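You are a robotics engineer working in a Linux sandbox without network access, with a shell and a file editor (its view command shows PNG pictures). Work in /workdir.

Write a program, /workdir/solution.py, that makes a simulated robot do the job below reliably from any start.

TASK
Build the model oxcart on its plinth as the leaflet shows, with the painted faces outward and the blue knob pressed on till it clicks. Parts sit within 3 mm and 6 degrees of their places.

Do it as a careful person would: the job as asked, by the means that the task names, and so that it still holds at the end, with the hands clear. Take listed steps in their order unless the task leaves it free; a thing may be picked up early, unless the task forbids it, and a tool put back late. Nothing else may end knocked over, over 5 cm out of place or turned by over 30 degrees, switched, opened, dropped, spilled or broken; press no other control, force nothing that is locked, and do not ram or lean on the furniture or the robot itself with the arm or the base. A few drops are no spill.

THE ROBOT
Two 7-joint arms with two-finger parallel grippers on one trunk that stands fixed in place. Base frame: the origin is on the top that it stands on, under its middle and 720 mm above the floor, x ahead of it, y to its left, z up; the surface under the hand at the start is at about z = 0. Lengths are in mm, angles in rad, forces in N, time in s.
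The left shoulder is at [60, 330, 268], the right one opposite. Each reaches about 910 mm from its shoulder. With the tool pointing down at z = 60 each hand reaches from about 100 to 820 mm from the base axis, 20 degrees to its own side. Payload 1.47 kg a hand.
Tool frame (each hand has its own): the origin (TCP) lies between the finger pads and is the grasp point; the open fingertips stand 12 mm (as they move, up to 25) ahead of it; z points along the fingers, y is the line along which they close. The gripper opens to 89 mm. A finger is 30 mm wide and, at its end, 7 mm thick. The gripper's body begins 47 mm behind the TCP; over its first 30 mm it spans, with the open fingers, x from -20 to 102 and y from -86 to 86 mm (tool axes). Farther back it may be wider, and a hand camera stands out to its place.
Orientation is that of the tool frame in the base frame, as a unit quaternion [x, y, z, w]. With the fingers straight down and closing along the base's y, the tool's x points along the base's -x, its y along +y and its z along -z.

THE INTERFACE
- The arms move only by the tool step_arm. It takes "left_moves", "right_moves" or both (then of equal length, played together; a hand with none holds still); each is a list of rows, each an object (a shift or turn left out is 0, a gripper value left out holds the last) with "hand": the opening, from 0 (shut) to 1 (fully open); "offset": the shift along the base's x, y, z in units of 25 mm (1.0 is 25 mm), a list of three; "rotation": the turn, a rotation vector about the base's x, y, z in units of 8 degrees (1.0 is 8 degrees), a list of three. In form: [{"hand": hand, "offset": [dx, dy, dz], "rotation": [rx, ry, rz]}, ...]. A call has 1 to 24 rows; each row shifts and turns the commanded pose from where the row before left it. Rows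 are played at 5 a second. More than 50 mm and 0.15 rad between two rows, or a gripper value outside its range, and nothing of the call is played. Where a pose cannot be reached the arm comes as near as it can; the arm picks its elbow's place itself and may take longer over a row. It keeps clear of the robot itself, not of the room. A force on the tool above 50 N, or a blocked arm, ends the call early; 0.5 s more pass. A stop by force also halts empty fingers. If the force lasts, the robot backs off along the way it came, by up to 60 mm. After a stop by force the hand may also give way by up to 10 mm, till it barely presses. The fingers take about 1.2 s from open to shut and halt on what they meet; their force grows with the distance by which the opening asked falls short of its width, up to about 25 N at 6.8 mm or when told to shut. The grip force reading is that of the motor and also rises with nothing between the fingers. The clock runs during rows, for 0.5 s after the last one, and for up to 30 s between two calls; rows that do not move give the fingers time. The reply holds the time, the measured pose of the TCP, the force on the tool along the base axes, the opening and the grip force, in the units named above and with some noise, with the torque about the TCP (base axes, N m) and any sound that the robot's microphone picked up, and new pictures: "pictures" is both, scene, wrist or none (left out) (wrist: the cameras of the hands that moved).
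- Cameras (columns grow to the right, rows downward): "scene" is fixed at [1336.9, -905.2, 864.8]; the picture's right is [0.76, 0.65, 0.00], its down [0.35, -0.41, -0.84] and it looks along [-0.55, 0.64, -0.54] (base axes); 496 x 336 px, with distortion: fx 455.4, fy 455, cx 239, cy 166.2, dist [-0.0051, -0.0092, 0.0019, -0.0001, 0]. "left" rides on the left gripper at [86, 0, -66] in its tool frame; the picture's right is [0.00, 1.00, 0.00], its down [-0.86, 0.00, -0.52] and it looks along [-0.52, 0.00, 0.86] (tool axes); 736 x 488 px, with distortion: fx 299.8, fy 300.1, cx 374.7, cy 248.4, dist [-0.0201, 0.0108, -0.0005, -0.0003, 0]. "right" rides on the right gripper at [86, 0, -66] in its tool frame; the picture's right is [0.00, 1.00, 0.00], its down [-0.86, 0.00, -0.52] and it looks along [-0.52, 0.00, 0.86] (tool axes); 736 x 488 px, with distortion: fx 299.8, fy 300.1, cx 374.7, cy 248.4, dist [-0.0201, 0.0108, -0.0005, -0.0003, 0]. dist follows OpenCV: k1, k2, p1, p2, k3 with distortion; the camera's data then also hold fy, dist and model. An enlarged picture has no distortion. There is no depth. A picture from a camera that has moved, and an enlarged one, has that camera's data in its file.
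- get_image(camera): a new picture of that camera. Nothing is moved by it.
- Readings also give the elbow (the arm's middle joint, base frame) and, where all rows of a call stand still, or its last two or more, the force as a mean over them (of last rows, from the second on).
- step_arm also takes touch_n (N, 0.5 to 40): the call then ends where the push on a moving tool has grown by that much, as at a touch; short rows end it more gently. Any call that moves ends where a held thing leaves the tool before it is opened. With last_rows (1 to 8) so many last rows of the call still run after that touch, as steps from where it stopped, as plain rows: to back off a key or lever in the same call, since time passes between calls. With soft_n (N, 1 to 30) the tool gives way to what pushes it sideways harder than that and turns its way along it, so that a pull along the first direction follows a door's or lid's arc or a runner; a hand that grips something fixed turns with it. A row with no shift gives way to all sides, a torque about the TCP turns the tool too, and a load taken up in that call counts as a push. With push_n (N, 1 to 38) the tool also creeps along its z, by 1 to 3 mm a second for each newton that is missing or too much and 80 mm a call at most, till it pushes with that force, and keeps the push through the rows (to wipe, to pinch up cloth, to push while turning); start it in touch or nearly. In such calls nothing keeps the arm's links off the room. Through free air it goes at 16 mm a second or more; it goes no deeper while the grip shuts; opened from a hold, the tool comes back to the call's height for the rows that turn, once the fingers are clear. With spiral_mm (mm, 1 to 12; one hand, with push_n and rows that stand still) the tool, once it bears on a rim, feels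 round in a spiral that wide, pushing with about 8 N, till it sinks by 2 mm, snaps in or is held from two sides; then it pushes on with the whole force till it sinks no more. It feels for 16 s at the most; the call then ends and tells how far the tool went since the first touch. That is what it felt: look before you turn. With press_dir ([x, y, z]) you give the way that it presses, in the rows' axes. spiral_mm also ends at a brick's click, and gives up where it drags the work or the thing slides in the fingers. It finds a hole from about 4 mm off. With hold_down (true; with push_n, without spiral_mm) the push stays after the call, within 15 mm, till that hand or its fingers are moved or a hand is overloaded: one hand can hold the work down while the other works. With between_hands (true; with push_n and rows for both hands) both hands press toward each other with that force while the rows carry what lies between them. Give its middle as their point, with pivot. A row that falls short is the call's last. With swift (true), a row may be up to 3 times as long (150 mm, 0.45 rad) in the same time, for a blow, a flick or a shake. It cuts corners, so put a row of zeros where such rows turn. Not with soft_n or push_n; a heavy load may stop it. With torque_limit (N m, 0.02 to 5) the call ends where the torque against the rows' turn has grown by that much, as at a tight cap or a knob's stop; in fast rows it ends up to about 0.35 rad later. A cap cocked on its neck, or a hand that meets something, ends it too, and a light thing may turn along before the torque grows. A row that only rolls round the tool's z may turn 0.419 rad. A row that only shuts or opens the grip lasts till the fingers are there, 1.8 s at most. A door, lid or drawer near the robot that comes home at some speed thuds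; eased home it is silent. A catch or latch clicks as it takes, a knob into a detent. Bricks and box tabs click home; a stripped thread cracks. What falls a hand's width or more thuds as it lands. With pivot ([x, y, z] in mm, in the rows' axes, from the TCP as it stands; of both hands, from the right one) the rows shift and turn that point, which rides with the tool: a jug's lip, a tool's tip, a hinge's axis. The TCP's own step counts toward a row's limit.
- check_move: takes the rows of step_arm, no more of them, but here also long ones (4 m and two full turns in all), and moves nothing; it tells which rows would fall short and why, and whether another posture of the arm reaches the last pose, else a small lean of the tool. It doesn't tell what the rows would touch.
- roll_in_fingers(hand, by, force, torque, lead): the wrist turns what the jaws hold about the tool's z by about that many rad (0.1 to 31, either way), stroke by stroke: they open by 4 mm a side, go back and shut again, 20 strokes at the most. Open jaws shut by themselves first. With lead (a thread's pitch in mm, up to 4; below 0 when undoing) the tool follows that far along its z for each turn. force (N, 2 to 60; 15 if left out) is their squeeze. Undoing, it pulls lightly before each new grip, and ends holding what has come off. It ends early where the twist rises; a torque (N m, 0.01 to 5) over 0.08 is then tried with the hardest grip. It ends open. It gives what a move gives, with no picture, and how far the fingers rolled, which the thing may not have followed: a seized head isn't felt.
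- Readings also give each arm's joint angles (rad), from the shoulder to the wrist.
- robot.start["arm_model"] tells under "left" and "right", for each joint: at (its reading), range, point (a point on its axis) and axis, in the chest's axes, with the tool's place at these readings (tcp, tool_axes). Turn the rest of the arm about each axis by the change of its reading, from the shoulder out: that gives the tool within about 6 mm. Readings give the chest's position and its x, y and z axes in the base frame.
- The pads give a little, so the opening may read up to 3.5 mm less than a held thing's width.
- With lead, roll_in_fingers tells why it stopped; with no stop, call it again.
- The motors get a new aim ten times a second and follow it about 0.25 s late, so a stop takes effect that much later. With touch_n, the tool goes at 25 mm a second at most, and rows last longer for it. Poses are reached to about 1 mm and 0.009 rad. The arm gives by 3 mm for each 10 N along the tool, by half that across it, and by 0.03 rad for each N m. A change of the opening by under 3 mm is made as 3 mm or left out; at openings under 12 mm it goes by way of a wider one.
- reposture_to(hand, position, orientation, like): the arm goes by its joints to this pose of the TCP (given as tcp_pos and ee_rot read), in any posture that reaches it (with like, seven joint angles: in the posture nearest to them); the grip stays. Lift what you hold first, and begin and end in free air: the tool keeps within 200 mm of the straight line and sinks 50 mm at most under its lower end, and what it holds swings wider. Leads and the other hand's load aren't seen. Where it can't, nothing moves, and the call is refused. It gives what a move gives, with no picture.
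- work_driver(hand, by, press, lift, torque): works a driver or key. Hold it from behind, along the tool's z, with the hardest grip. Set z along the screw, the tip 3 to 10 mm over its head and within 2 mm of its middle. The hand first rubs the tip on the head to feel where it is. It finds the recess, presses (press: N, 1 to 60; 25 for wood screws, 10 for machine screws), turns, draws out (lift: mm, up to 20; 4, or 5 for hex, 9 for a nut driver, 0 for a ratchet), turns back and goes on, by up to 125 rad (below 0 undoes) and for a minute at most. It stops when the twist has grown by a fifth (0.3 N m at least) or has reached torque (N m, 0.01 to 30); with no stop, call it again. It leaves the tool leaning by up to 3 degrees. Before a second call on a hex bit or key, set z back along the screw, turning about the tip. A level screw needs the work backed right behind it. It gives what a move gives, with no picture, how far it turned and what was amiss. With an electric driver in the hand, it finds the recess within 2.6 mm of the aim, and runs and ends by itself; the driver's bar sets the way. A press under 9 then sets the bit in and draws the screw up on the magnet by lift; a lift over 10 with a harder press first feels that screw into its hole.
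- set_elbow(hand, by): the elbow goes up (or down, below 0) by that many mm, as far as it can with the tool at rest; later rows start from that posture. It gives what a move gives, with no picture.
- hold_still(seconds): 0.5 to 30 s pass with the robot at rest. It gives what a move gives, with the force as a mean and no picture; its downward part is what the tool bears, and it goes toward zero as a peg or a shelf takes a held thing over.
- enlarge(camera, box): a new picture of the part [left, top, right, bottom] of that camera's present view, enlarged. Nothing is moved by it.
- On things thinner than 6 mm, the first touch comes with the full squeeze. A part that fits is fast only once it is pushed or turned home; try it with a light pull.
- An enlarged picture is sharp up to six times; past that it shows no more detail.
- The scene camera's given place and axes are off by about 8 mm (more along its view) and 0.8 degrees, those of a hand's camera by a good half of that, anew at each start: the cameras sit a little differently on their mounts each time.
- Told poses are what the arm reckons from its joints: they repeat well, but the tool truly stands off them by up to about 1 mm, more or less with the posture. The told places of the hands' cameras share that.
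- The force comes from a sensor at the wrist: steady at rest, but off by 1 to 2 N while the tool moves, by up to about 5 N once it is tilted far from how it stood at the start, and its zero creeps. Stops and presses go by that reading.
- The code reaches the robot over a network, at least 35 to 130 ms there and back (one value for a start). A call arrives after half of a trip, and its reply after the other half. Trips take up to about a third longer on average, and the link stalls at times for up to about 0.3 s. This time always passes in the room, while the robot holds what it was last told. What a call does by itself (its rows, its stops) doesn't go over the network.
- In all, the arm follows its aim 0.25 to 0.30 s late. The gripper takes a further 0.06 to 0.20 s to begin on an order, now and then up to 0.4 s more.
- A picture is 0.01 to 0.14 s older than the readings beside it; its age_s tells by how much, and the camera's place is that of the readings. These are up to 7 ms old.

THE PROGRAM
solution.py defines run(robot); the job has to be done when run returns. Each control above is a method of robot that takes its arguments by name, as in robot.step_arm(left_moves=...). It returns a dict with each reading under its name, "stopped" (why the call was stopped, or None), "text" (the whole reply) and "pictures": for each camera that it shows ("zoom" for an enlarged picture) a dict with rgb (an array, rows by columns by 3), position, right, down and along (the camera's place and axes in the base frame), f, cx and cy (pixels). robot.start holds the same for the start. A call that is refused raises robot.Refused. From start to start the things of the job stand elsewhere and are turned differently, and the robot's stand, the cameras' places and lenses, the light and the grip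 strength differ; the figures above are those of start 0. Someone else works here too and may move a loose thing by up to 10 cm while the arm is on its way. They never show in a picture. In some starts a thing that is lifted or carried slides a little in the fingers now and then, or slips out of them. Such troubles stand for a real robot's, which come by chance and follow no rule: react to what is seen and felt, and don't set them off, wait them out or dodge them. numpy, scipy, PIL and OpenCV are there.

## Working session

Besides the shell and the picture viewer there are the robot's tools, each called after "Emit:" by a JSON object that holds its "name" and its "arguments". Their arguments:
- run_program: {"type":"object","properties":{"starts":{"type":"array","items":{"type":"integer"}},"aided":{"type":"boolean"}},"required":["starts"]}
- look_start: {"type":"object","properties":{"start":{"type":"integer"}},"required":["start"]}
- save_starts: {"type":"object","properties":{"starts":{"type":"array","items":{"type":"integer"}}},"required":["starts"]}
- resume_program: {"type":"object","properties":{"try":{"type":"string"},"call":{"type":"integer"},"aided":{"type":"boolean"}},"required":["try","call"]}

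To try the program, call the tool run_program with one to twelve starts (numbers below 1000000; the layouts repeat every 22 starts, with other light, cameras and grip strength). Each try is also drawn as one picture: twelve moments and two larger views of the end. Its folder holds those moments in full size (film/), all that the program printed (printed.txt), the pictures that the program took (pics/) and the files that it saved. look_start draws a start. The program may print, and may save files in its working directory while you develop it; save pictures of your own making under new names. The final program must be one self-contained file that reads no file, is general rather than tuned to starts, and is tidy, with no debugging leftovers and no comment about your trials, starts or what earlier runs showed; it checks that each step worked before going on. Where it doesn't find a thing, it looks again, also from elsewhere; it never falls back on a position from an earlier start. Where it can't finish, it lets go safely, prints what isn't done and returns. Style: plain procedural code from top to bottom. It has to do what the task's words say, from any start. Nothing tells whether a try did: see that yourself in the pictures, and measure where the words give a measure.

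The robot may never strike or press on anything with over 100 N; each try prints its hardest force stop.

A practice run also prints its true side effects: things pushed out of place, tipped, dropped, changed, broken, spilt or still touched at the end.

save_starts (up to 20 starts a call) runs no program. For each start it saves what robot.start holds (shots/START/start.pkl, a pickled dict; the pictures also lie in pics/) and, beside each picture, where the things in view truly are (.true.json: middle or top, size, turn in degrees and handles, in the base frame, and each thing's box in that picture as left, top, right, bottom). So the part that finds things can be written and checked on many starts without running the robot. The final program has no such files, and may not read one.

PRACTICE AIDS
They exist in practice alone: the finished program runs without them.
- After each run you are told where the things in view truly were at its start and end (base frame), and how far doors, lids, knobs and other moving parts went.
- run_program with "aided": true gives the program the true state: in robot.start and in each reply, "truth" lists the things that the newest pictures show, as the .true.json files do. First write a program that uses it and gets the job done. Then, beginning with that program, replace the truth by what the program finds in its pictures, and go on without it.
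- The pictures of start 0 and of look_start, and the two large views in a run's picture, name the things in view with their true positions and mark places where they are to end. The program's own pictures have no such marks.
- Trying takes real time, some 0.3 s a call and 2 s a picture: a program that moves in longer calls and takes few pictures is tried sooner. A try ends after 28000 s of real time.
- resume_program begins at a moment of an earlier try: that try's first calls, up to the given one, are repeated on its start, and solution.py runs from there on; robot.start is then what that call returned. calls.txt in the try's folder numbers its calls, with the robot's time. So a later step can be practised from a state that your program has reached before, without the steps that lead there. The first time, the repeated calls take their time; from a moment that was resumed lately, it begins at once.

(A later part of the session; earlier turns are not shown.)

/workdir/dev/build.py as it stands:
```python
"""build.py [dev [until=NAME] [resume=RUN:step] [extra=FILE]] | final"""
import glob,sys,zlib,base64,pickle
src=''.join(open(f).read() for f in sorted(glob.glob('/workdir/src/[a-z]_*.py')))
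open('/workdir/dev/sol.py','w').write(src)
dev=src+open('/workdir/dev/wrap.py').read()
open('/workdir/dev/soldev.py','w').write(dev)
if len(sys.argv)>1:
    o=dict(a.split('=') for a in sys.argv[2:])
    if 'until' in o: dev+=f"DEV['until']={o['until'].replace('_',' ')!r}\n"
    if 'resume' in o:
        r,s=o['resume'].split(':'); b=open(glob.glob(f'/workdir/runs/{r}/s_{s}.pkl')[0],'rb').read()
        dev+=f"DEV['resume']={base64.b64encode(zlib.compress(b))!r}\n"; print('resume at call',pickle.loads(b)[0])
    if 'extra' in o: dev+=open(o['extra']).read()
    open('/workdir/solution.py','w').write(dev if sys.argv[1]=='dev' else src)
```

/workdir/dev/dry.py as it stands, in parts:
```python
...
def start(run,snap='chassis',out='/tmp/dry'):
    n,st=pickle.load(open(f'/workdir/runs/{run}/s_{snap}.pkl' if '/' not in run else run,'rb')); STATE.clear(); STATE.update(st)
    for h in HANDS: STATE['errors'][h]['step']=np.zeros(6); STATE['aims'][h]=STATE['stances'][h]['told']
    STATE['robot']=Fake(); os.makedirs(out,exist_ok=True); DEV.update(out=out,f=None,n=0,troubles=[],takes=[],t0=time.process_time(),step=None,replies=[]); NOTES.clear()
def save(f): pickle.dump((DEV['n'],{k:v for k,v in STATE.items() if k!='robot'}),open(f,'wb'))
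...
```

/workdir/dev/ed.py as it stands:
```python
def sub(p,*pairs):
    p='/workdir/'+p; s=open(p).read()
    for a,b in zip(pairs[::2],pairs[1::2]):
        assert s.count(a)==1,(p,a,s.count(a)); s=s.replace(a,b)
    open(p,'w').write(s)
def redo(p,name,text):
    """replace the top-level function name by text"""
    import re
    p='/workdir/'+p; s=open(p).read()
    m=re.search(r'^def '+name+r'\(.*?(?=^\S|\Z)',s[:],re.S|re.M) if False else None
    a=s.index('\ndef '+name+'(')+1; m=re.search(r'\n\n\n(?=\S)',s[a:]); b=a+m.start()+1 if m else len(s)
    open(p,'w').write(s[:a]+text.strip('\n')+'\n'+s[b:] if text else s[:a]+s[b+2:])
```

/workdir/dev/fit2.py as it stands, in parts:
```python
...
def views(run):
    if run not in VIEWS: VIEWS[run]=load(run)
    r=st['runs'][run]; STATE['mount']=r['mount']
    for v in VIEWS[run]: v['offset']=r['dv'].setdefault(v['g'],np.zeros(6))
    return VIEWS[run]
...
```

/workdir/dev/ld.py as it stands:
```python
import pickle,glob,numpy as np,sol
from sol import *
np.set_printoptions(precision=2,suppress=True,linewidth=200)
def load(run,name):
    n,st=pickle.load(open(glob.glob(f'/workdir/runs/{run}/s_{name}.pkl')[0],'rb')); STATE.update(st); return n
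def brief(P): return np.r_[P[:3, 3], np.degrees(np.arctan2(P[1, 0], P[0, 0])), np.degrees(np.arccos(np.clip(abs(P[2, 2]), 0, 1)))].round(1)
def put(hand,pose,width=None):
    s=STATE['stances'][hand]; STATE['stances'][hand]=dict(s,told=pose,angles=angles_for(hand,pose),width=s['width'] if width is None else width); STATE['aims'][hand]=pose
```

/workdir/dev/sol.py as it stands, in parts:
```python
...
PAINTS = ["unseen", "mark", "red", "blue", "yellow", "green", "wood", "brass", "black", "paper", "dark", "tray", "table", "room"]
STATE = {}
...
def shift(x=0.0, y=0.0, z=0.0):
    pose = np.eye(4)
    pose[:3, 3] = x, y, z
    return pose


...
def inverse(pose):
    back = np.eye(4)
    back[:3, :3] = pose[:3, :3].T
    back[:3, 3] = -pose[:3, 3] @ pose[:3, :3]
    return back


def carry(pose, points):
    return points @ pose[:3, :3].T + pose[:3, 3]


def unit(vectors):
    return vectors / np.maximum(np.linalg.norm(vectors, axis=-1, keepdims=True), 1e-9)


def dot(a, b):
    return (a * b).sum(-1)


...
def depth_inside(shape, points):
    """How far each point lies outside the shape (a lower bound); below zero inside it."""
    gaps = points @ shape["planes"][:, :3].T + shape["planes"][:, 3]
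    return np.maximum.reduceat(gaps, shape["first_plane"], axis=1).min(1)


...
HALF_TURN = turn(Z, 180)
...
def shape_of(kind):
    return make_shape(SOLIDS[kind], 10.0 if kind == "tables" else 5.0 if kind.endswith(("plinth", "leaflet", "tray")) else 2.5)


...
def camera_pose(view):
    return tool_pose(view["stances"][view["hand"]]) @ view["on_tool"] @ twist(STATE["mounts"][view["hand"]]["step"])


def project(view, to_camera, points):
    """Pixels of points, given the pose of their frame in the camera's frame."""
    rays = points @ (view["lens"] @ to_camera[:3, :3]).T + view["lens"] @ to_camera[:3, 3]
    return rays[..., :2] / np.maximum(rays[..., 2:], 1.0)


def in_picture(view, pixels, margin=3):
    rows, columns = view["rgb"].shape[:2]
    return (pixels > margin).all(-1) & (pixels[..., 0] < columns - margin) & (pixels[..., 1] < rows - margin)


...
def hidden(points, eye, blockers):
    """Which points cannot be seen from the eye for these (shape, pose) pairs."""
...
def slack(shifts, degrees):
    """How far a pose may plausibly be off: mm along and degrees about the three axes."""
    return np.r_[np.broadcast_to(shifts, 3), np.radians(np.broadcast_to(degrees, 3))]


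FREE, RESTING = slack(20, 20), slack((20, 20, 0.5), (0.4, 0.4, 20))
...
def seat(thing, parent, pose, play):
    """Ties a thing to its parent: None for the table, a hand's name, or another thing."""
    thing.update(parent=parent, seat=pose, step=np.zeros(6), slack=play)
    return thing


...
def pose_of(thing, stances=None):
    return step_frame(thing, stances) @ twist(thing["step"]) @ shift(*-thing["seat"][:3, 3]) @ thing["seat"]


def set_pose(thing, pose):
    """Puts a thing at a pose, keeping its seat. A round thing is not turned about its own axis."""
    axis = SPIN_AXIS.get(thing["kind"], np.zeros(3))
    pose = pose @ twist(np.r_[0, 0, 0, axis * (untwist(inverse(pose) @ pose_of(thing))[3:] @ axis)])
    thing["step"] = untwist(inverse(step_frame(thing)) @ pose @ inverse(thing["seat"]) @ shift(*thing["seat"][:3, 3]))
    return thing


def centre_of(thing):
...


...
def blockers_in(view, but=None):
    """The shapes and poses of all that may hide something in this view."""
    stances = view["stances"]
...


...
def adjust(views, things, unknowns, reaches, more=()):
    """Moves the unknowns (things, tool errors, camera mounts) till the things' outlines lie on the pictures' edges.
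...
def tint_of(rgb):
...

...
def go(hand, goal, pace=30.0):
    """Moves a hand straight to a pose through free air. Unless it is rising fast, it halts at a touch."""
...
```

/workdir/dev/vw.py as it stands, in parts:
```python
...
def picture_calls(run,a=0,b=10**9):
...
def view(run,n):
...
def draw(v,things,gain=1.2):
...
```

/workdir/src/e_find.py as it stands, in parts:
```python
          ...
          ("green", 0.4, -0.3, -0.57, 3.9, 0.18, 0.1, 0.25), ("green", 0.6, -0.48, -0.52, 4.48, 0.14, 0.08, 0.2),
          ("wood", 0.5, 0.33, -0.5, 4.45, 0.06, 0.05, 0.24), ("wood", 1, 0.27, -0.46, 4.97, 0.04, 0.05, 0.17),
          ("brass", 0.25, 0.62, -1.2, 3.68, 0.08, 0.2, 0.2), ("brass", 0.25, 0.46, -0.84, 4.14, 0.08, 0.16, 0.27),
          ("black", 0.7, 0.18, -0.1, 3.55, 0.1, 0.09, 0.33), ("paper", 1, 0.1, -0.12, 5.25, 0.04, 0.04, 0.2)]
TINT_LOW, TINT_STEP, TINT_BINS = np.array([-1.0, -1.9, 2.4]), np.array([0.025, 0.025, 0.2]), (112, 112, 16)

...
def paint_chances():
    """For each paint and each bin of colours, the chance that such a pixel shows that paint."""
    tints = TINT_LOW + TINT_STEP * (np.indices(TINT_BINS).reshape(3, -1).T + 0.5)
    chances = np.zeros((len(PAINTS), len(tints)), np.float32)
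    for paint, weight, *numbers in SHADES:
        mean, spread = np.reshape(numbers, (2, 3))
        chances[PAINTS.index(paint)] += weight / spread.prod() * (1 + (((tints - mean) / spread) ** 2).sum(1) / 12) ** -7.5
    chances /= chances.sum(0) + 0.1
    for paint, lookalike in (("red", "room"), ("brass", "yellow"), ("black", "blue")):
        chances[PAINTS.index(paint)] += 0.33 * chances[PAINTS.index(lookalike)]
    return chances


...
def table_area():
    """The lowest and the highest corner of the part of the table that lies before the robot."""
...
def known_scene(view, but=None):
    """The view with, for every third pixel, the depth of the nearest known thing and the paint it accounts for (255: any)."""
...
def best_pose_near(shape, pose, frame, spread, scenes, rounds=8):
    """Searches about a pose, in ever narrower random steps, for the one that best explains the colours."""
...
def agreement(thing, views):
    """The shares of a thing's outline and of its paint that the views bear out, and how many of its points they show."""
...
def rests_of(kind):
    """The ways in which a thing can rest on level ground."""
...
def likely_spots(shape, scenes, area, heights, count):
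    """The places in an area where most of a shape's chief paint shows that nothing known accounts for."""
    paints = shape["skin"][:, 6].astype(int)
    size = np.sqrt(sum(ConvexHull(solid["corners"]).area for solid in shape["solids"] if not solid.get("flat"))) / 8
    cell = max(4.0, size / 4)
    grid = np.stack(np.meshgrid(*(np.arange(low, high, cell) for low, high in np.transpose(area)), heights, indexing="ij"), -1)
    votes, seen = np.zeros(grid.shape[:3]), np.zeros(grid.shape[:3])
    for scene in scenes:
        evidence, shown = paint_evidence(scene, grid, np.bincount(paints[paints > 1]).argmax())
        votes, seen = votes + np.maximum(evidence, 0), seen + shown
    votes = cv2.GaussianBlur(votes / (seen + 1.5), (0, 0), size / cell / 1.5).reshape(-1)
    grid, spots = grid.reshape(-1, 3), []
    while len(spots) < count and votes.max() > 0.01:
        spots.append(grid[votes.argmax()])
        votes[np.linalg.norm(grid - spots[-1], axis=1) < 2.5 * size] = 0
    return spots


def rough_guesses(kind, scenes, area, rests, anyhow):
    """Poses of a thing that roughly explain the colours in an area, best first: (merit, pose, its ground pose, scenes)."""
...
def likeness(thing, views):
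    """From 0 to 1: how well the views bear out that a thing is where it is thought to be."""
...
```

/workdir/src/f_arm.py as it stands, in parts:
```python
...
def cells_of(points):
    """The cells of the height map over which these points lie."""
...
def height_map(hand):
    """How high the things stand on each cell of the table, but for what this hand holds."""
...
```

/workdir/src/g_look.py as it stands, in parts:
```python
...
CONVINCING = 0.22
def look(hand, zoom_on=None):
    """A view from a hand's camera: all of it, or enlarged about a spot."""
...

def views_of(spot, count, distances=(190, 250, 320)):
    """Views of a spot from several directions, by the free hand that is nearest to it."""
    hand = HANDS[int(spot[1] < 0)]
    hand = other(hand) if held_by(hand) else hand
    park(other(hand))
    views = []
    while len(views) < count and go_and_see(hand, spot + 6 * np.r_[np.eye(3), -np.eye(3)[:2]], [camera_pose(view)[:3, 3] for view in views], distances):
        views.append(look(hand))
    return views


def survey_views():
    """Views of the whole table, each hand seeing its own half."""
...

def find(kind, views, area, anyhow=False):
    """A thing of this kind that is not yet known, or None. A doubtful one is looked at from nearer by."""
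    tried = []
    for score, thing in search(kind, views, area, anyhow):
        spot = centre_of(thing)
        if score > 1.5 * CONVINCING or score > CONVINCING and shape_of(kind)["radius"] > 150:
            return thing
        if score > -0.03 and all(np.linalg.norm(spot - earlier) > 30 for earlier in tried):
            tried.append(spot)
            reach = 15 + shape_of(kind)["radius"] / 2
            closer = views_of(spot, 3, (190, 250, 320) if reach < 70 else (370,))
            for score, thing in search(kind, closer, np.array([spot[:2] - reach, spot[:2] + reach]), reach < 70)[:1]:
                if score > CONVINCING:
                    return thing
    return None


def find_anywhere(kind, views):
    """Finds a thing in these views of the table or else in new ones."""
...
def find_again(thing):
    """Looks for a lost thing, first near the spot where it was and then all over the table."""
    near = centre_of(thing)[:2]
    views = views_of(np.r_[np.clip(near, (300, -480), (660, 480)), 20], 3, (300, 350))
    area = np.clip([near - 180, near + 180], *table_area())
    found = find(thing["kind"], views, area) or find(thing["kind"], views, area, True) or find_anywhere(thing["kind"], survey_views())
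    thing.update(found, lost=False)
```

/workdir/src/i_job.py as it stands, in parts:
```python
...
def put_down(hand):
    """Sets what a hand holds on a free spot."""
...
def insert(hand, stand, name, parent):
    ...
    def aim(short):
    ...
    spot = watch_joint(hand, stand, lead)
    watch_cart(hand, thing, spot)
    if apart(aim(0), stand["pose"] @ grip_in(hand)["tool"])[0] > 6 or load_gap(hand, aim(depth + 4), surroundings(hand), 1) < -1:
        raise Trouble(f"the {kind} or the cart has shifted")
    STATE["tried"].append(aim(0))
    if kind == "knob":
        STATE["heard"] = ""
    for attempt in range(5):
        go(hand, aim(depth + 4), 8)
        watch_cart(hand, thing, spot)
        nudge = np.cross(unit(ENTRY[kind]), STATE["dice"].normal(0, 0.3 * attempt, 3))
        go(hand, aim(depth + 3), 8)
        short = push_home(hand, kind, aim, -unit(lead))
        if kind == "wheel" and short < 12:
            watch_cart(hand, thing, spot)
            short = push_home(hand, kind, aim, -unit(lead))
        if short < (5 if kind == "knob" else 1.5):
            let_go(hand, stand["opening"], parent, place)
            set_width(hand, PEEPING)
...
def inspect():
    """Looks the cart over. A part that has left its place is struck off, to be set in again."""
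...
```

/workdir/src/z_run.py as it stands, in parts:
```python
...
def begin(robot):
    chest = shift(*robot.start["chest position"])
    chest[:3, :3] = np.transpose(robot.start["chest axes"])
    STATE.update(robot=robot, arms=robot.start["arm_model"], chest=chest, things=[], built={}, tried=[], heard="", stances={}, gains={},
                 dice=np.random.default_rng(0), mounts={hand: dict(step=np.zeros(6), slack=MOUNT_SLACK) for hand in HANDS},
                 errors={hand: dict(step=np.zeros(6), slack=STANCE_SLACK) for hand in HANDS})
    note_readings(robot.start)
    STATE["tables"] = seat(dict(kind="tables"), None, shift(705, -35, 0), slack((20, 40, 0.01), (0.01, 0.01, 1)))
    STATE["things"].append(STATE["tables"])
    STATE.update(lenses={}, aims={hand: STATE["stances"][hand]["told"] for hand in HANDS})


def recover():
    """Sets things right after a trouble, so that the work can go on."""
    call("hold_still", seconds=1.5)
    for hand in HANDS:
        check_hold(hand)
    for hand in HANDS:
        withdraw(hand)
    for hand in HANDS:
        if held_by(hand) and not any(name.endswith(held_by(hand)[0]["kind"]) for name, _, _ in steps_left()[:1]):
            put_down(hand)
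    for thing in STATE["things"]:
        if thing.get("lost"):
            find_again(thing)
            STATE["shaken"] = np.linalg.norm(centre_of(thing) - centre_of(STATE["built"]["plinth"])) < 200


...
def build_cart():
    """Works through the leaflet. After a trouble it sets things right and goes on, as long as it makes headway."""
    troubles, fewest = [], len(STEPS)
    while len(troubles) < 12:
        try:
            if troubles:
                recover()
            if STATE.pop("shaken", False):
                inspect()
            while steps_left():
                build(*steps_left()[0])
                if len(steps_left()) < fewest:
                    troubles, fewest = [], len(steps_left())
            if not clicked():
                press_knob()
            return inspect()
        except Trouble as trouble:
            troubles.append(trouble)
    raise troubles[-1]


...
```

View /tmp/m.png

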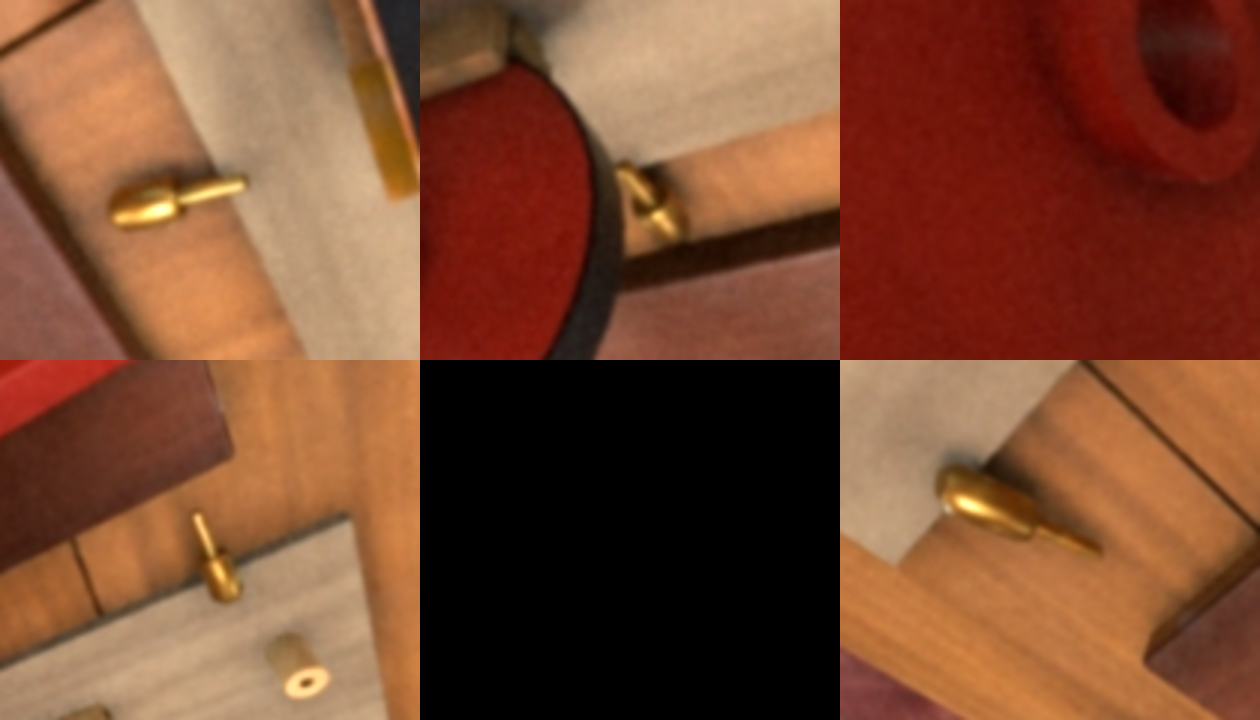

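```bash
cd /workdir/dev; cp -r ../src /tmp/src_ctx_start; ./py - <<'E'
from ed import *
sub('src/e_find.py','''("wood", 0.5, 0.33, -0.5, 4.45, 0.06, 0.05, 0.24), ("wood", 1, 0.27, -0.46, 4.97, 0.04, 0.05, 0.17),
          ("brass", 0.25, 0.62, -1.2, 3.68, 0.08, 0.2, 0.2), ("brass", 0.25, 0.46, -0.84, 4.14, 0.08, 0.16, 0.27),
''','''("wood", 0.5, 0.33, -0.5, 4.45, 0.06, 0.05, 0.24), ("wood", 1, 0.27, -0.46, 4.97, 0.04, 0.05, 0.17),
          ("wood", 0.8, 0.26, -0.46, 4.6, 0.04, 0.05, 0.28),
          ("brass", 0.25, 0.62, -1.2, 3.68, 0.08, 0.2, 0.2), ("brass", 0.25, 0.46, -0.84, 4.14, 0.08, 0.16, 0.27),
''','''for paint, lookalike in (("red", "room"), ("brass", "yellow"), ("black", "blue")):
        chances[PAINTS.index(paint)] += 0.33 * chances[PAINTS.index(lookalike)]''','''for paint, lookalike, share in (("red", "room", 0.33), ("brass", "yellow", 0.5), ("black", "blue", 0.33)):
        chances[PAINTS.index(paint)] += share * chances[PAINTS.index(lookalike)]''')
redo('src/e_find.py','search','''
def unsupported(thing):
    """How far a thing would float over, or sink into, the table and what stands on it."""
    points = carry(pose_of(thing), shape_of(thing["kind"])["cloud"][::2])
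    gaps = [depth_inside(shape_of(each["kind"]), carry(inverse(pose_of(each)), points)).min() for each in STATE["things"] if not each.get("lost")]
    return abs(min(gaps + [points[:, 2].min()]))


def settle(thing, views):
    """Fits a candidate to the views' edges and gives it a score."""
    radius = shape_of(thing["kind"])["radius"]
    adjust(views, [thing], [thing], [reach for reach in (30, 24, 18, 12, 9, 6, 4) if reach < radius / 9] + [3, 2, 2])
    odd = 0.005 * ((thing["step"] / thing["slack"]) ** 2).sum() + 0.05 * (pose_of(thing)[2, 2] < 0.8)
    if thing["slack"] is FREE:
        odd += 0.04
        seat(thing, None, pose_of(thing), slack((50, 50, 2), (5, 5, 50)))
    return likeness(thing, views) - odd - 0.03 * np.clip(unsupported(thing) - 2.5, 0, 10) * (radius < 150), thing


def search(kind, views, area, anyhow):
    """Candidates for a thing that is not yet known, at rest on the ground or lying anyhow: (score, thing), best first."""
    shape = shape_of(kind)
    large = shape["radius"] > 150
    guesses = []
    scenes = [known_scene(view) for view in views]
    for _, pose, grounded, near in rough_guesses(kind, scenes, area, rests_of(kind), anyhow)[:8]:
        tilt = 12 if not grounded else 0.3 if large else 4
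        rise = 6 if not grounded else tilt / 3
        spread = slack((2 + shape["radius"] / 8,) * 2 + (rise,), (tilt, tilt, 10))
        worth, better = best_pose_near(shape, pose, shift(*carry(pose, shape["centre"])), spread, near)
        thing = seat(dict(kind=kind), None, pose, slack((50, 50, rise), (tilt, tilt, 50)) if grounded else FREE)
        guesses.append((worth * len(near) / (len(near) + 1), set_pose(thing, better), near))
    guesses.sort(key=lambda guess: -guess[0])
    things = [thing for _, thing, _ in guesses[:2 if large else 4]]
    if things and kind == "plinth":
        things[1:] = [seat(dict(kind=kind), None, pose_of(things[0]) @ HALF_TURN, things[0]["slack"])]
    found = [settle(thing, views) for thing in things]
    for _ in range(3 if found and not large else 0):
        best = max(found, key=lambda pair: pair[0])[1]
        leaning = best_pose_near(shape, pose_of(best), shift(*centre_of(best)), slack(3, 15), scenes)[1]
        found.append(settle(seat(dict(kind=kind), None, leaning, FREE), views))
    return sorted(found, key=lambda pair: -pair[0])
''')
sub('src/g_look.py','''def views_of(spot, count, distances=(190, 250, 320)):
    """Views of a spot from several directions, by the free hand that is nearest to it."""''','''def views_of(spot, count, distances, enlarged=False):
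    """Views of a spot from several directions, by the free hand that is nearest to it."""''','''        views.append(look(hand))
    return views


def survey_views''','''        views.append(look(hand, spot if enlarged else None))
    return views


def survey_views''','''closer = views_of(spot, 3, (190, 250, 320) if reach < 70 else (370,))''','''closer = views_of(spot, 3, (190, 250, 320) if reach < 70 else (370,), reach < 30)''')
E
python build.py; cat > t20.py <<'E'
from vw import *
import time,sys
from truth import truth
def pin_in(run,a,b,area=None,anyhow=False,kind='pin',near=None):
    load(run,'chassis'); vs=[view(run,n) for n in picture_calls(run,a,b)]
    t=min([t for t in STATE['things'] if t['kind']==kind],key=lambda t:np.linalg.norm(centre_of(t)[:2]-near)); STATE['things']=[o for o in STATE['things'] if o is not t]
    t0=time.process_time(); f=search(kind,vs,table_area() if area is None else np.array([np.array(near)-area,np.array(near)+area]),anyhow)
    print(run,kind,len(vs),*[f"{s:.2f}{centre_of(t).round(1)}T{np.degrees(np.arccos(pose_of(t)[2,2])):.0f}u{unsupported(t):.1f}" for s,t in f[:3]],np.array(agreement(f[0][1],vs)),'%.0fs'%(time.process_time()-t0))
for run,near in(('022_start7',(493,-150)),('022_start19',(597,-148))):
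    pc=picture_calls(run); print(pc[14:22])
    pin_in(run,0,pc[15],near=near); pin_in(run,pc[16],pc[18],26,True,near=near)
pin_in('022_start14',0,picture_calls('022_start14')[15],kind='yoke',near=(670,189))
pin_in('022_start9',0,picture_calls('022_start9')[15],kind='sack',near=(626,399))
pin_in('022_start5',0,picture_calls('022_start5')[15],kind='sack',near=(632,350))
pin_in('022_start5',0,picture_calls('022_start5')[15],kind='pin',near=(401,-189))
pin_in('022_start13',0,picture_calls('022_start13')[15],kind='knob',near=(601,-189))
E
./py t20.py
```

```text
[47, 50, 53, 57, 60, 67, 80, 82]
022_start7 pin 16 0.26[ 493.2 -148.6    6.4]T91u2.6 0.26[ 493.2 -148.6    6.4]T91u2.5 0.18[ 495.7 -130.9    5.5]T91u3.1 [  0.78   0.43 451.  ] 7s
022_start7 pin 3 0.29[ 493.2 -149.3    7. ]T90u2.1 0.29[ 493.2 -149.1    7. ]T91u2.0 0.27[ 493.1 -149.1    7.9]T97u0.6 [  0.74   0.54 177.  ] 2s
[47, 50, 53, 56, 59, 66, 79, 81]
022_start19 pin 16 0.27[ 596.5 -147.8    7.3]T74u1.7 0.23[ 595.9 -147.7    7.9]T80u2.3 0.22[ 595.6 -147.6    7.4]T88u3.5 [  0.84   0.46 439.  ] 5s
022_start19 pin 3 -0.16[ 616.  -117.1  157.4]T32u86.2 -0.16[ 612.5 -122.8  162. ]T52u85.6 -0.17[ 609.5 -126.4  162.4]T51u82.1 [ 0.45  0.54 98.  ] 1s
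022_start14 yoke 16 0.85[670.4 189.7  18.5]T8u0.0 0.84[670.3 189.7  18.5]T8u0.1 0.84[670.3 189.7  18.5]T8u0.1 [   0.94    0.96 1252.  ] 10s
022_start9 sack 16 0.76[626.2 398.7  22.5]T90u1.7 0.76[626.2 398.7  22.5]T90u1.7 0.76[626.2 398.7  22.5]T90u1.7 [  0.94   0.9  904.  ] 6s
022_start5 sack 16 0.76[632.6 349.6  44.9]T0u0.1 0.76[632.5 349.6  44.9]T1u0.1 0.75[632.5 349.6  44.8]T1u0.0 [  0.92   0.86 965.  ] 6s
022_start5 pin 16 0.52[ 401.2 -189.2   20.7]T1u0.4 0.51[ 401.2 -189.2   20.7]T1u0.5 0.50[ 401.2 -189.2   20.7]T1u0.4 [  0.93   0.59 498.  ] 5s
022_start13 knob 16 0.71[ 397.4 -148.1    8.7]T90u0.5 0.68[ 397.3 -148.1    8.7]T88u0.8 0.67[ 397.4 -148.1    8.7]T88u0.7 [  0.95   0.87 327.  ] 5s
```

```bash
cd /workdir/dev; cat > t21.py <<'E'
from vw import *
ims=[];T=[]
for run,near in(('022_start7',(493,-150)),('022_start19',(597,-148)),('022_start5',(401,-189)),('022_start2',(641,-414)),('022_start10',(651,-90))):
    pc=picture_calls(run); load(run,'chassis'); vs=[view(run,n) for n in pc[:16]]
    t=min([t for t in STATE['things'] if t['kind']=='pin'],key=lambda t:np.linalg.norm(centre_of(t)[:2]-near)); STATE['things']=[o for o in STATE['things'] if o is not t]
    t=search('pin',vs,np.array([np.array(near)-30,np.array(near)+30]),False)[0][1]; own=[]
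    for v in vs:
        pose,cam=pose_of(t),camera_pose(v); skin=shape_of('pin')['skin'][:200]; pts=carry(pose,skin[:,:3]); px=project(v,inverse(cam),pts)
        k=np.flatnonzero((dot(unit(cam[:3,3]-pts),skin[:,3:6]@pose[:3,:3].T)>0.5)&in_picture(v,px)&(skin[:,2]>20)); k=k[~hidden(pts[k],cam[:3,3],blockers_in(v,t))]
        if np.linalg.norm(cam[:3,3]-pose[:3,3])<500 and len(k): c,r=(px[k]+.5).astype(int).T; own.append(tint_of(v['rgb'][r,c]*STATE['gains'][v['hand']]))
    own=np.concatenate(own); T.append(own)
    for lo,hi in((0,3.9),(3.9,4.4),(4.4,4.9),(4.9,9)):
        m=(own[:,2]>lo)&(own[:,2]<=hi); print(run,lo,'%.2f'%m.mean(),own[m].mean(0) if m.any() else '',own[m].std(0) if m.any() else '')
    if run=='022_start19':
        for n in pc[16:19]: ims.append(draw(view(run,n),[t]).resize((490,325)))
W=Image.new('RGB',(1470,325))
for i,im in enumerate(ims): W.paste(im,(i*490,0))
W.save('/tmp/m.png')
E
./py t21.py
```

```text
022_start7 0 0.18 [ 0.5  -0.91  3.79] [0.04 0.13 0.07]
022_start7 3.9 0.48 [ 0.42 -0.8   4.17] [0.04 0.11 0.14]
022_start7 4.4 0.29 [ 0.33 -0.71  4.58] [0.05 0.08 0.13]
022_start7 4.9 0.05 [ 0.23 -0.57  4.96] [0.02 0.04 0.06]
022_start19 0 0.43 [ 0.53 -0.99  3.69] [0.06 0.18 0.14]
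022_start19 3.9 0.33 [ 0.43 -0.87  4.13] [0.06 0.17 0.13]
022_start19 4.4 0.17 [ 0.34 -0.71  4.62] [0.03 0.06 0.11]
022_start19 4.9 0.07 [ 0.23 -0.56  5.04] [0.02 0.05 0.06]
022_start5 0 0.50 [ 0.54 -1.    3.63] [0.07 0.11 0.14]
022_start5 3.9 0.37 [ 0.41 -0.76  4.17] [0.05 0.11 0.13]
022_start5 4.4 0.13 [ 0.36 -0.72  4.7 ] [0.05 0.14 0.14]
022_start5 4.9 0.01 [ 0.35 -0.79  4.91] [0. 0. 0.]
022_start2 0 0.54 [ 0.49 -1.04  3.71] [0.05 0.12 0.15]
022_start2 3.9 0.28 [ 0.42 -0.81  4.1 ] [0.04 0.14 0.15]
022_start2 4.4 0.18 [ 0.37 -0.81  4.65] [0.02 0.05 0.11]
022_start2 4.9 0.00  
022_start10 0 0.58 [ 0.63 -1.3   3.6 ] [0.08 0.18 0.15]
022_start10 3.9 0.25 [ 0.44 -0.82  4.09] [0.06 0.18 0.14]
022_start10 4.4 0.12 [ 0.35 -0.71  4.62] [0.06 0.08 0.16]
022_start10 4.9 0.05 [ 0.2  -0.61  5.1 ] [0.08 0.09 0.13]
```

View /tmp/m.png

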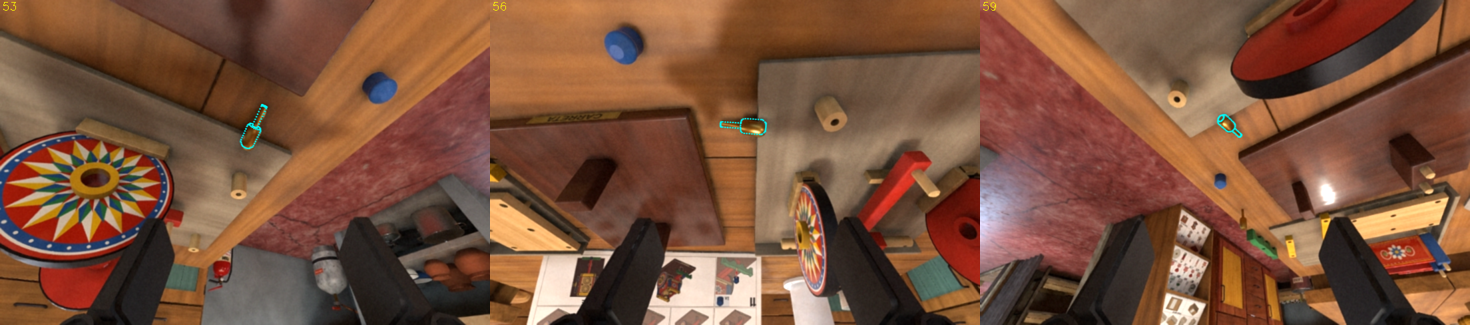

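```bash
cd /workdir/dev; ./py - <<'E'
from ed import *
sub('src/e_find.py','''("brass", 0.25, 0.62, -1.2, 3.68, 0.08, 0.2, 0.2), ("brass", 0.25, 0.46, -0.84, 4.14, 0.08, 0.16, 0.27),
''','''("brass", 0.25, 0.56, -1.1, 3.68, 0.08, 0.2, 0.2), ("brass", 0.25, 0.43, -0.82, 4.14, 0.06, 0.14, 0.2),
          ("brass", 0.08, 0.34, -0.73, 4.62, 0.04, 0.08, 0.16),
''','''("wood", 0.8, 0.26, -0.46, 4.6, 0.04, 0.05, 0.28),
          ("brass", 0.25, 0.56, -1.1, 3.68, 0.08, 0.2, 0.2), ("brass", 0.25, 0.43, -0.82, 4.14, 0.06, 0.14, 0.2),
          ("brass", 0.08, 0.34, -0.73, 4.62, 0.04, 0.08, 0.16),
''','''("wood", 0.8, 0.26, -0.46, 4.6, 0.04, 0.05, 0.28), ("brass", 0.08, 0.34, -0.73, 4.62, 0.04, 0.08, 0.16),
          ("brass", 0.25, 0.56, -1.1, 3.68, 0.08, 0.2, 0.2), ("brass", 0.25, 0.43, -0.82, 4.14, 0.06, 0.14, 0.2),
''','''    votes = cv2.GaussianBlur(votes / (seen + 1.5), (0, 0), size / cell / 1.5).reshape(-1)
''','''    votes *= grid[..., 2] < cv2.dilate(height_map("left"), np.ones((9, 9)))[cells_of(grid)] + shape["radius"] + 10
    votes = cv2.GaussianBlur(votes / (seen + 1.5), (0, 0), size / cell / 1.5).reshape(-1)
''','''def search(kind, views, area, anyhow):
    """Candidates for a thing that is not yet known, at rest on the ground or lying anyhow: (score, thing), best first."""''',
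'''def search(kind, views, area, anyhow, hints=()):
    """Candidates for a thing that is not yet known, at rest on the ground, lying anyhow or near a hinted pose: (score, thing), best first."""''',
'''    found = [settle(thing, views) for thing in things]
''','''    found = [settle(thing, views) for thing in things + [seat(dict(kind=kind), None, hint, FREE) for hint in hints]]
''')
sub('src/g_look.py','''def find(kind, views, area, anyhow=False):''','''def find(kind, views, area, anyhow=False, hints=()):''','''in search(kind, views, area, anyhow):''','''in search(kind, views, area, anyhow, hints):''',
'''np.array([spot[:2] - reach, spot[:2] + reach]), reach < 70)[:1]:''','''np.array([spot[:2] - reach, spot[:2] + reach]), reach < 70, [pose_of(thing)])[:1]:''',
'''    found = find(thing["kind"], views, area) or find(thing["kind"], views, area, True) or find_anywhere(thing["kind"], survey_views())
''','''    found = (find(thing["kind"], views, area, False, [pose_of(thing)]) or find(thing["kind"], views, area, True)
             or find_anywhere(thing["kind"], survey_views()))
''')
E
python build.py; ./py t20.py; sed -n 1,3p /dev/null; grep -n "def height_map" -A9 ../src/f_arm.py | head -3
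```

```text
[47, 50, 53, 57, 60, 67, 80, 82]
022_start7 pin 16 0.35[ 493.2 -148.6    6.4]T91u2.5 0.34[ 493.2 -148.7    6.4]T91u2.5 0.34[ 493.2 -148.6    6.5]T91u2.4 [  0.79   0.53 455.  ] 7s
022_start7 pin 3 0.35[ 493.2 -149.3    7.3]T91u1.6 0.34[ 493.2 -149.2    7.3]T90u1.8 0.33[ 493.2 -149.3    7.4]T91u1.7 [  0.74   0.63 179.  ] 2s
[47, 50, 53, 56, 59, 66, 79, 81]
022_start19 pin 16 0.39[ 596.6 -147.5    8.1]T68u1.3 0.38[ 596.6 -147.3    7.8]T68u1.3 0.38[ 596.7 -147.5    8. ]T68u1.4 [  0.89   0.57 434.  ] 5s
022_start19 pin 3 0.48[ 596.8 -147.7    8.9]T68u0.3 0.48[ 596.7 -147.7    8.7]T68u0.3 0.46[ 596.8 -147.8    8.8]T68u0.6 [  0.9    0.74 190.  ] 2s
022_start14 yoke 16 0.85[670.4 189.7  18.5]T8u0.0 0.84[670.3 189.7  18.5]T8u0.1 0.84[670.4 189.7  18.5]T8u0.1 [   0.94    0.96 1252.  ] 10s
022_start9 sack 16 0.76[626.2 398.7  22.5]T90u1.7 0.76[626.2 398.7  22.5]T90u1.7 0.76[626.2 398.7  22.5]T90u1.7 [  0.94   0.9  904.  ] 6s
022_start5 sack 16 0.76[632.6 349.6  44.9]T0u0.1 0.76[632.5 349.5  44.9]T1u0.0 0.75[632.5 349.6  44.8]T1u0.0 [  0.92   0.86 965.  ] 6s
022_start5 pin 16 0.56[ 401.1 -189.2   20.6]T1u0.3 0.55[ 401.2 -189.2   20.6]T1u0.3 0.55[ 401.2 -189.2   20.7]T1u0.4 [  0.94   0.63 499.  ] 5s
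022_start13 knob 16 0.71[ 397.4 -148.1    8.7]T90u0.5 0.68[ 397.3 -148.1    8.7]T88u0.8 0.67[ 397.4 -148.1    8.7]T88u0.7 [  0.95   0.87 327.  ] 5s
281:def height_map(hand):
282-    """How high the things stand on each cell of the table, but for what this hand holds."""
283-    heights, tops = np.zeros((600, 600), np.float32), []
```

```bash
cd /workdir/dev; ./py - <<'E'
from ed import *
sub('src/e_find.py','np.clip(unsupported(thing) - 2.5, 0, 10)','np.clip(unsupported(thing) - 1.5, 0, 10)')
sub('src/g_look.py','if score > 1.5 * CONVINCING or','if score > 2 * CONVINCING or')
sub('src/i_job.py','''    go(hand, aim(depth + 4), 8)
    put_down(hand)
''','''    STATE["shaken"] = True
    go(hand, aim(depth + 4), 8)
    put_down(hand)
''')
sub('src/z_run.py','''STATE["shaken"] = np.linalg.norm(''','''STATE["shaken"] |= np.linalg.norm(''','''            if STATE.pop("shaken", False):
                inspect()
''','''            if STATE["shaken"]:
                STATE["shaken"] = False
                inspect()
''','''STATE.update(lenses={}, ''','''STATE.update(shaken=False, lenses={}, ''')
sub('dev/dry.py',"STATE.update(st)\n","STATE.update(st); STATE.setdefault('shaken',False)\n")
E
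grep -n "views_of(" ../src/*.py | cut -c1-170; python build.py dev; timeout 300 ./py dry.py 022_start5
```

```text
../src/g_look.py:55:def views_of(spot, count, distances, enlarged=False):
../src/g_look.py:91:            closer = views_of(spot, 3, (190, 250, 320) if reach < 70 else (370,), reach < 30)
../src/g_look.py:105:            views = [view for spot in itertools.product((330, 620), (-420, -140, 140, 420)) for view in views_of(np.r_[spot, 0], 2, (300,))]
../src/g_look.py:142:    views = views_of(np.r_[np.clip(near, (300, -480), (660, 480)), 20], 3, (300, 350))
../src/i_job.py:291:    views = views_of(carry(pose_of(built["plinth"]), np.array([-10, 0, 100])), 4, (280, 340))
022_start5 OK calls 448 cpu 76 chas:r0 whee:r0 whee:r0 pin:r2 pin:r2 bar:l1 side:l2 side:l2 gate:l0 gate:l0 sack:l0 sack:l0 bar:l3 bar:l3 yoke:r2 knob:r1 | 135:put bar |
```

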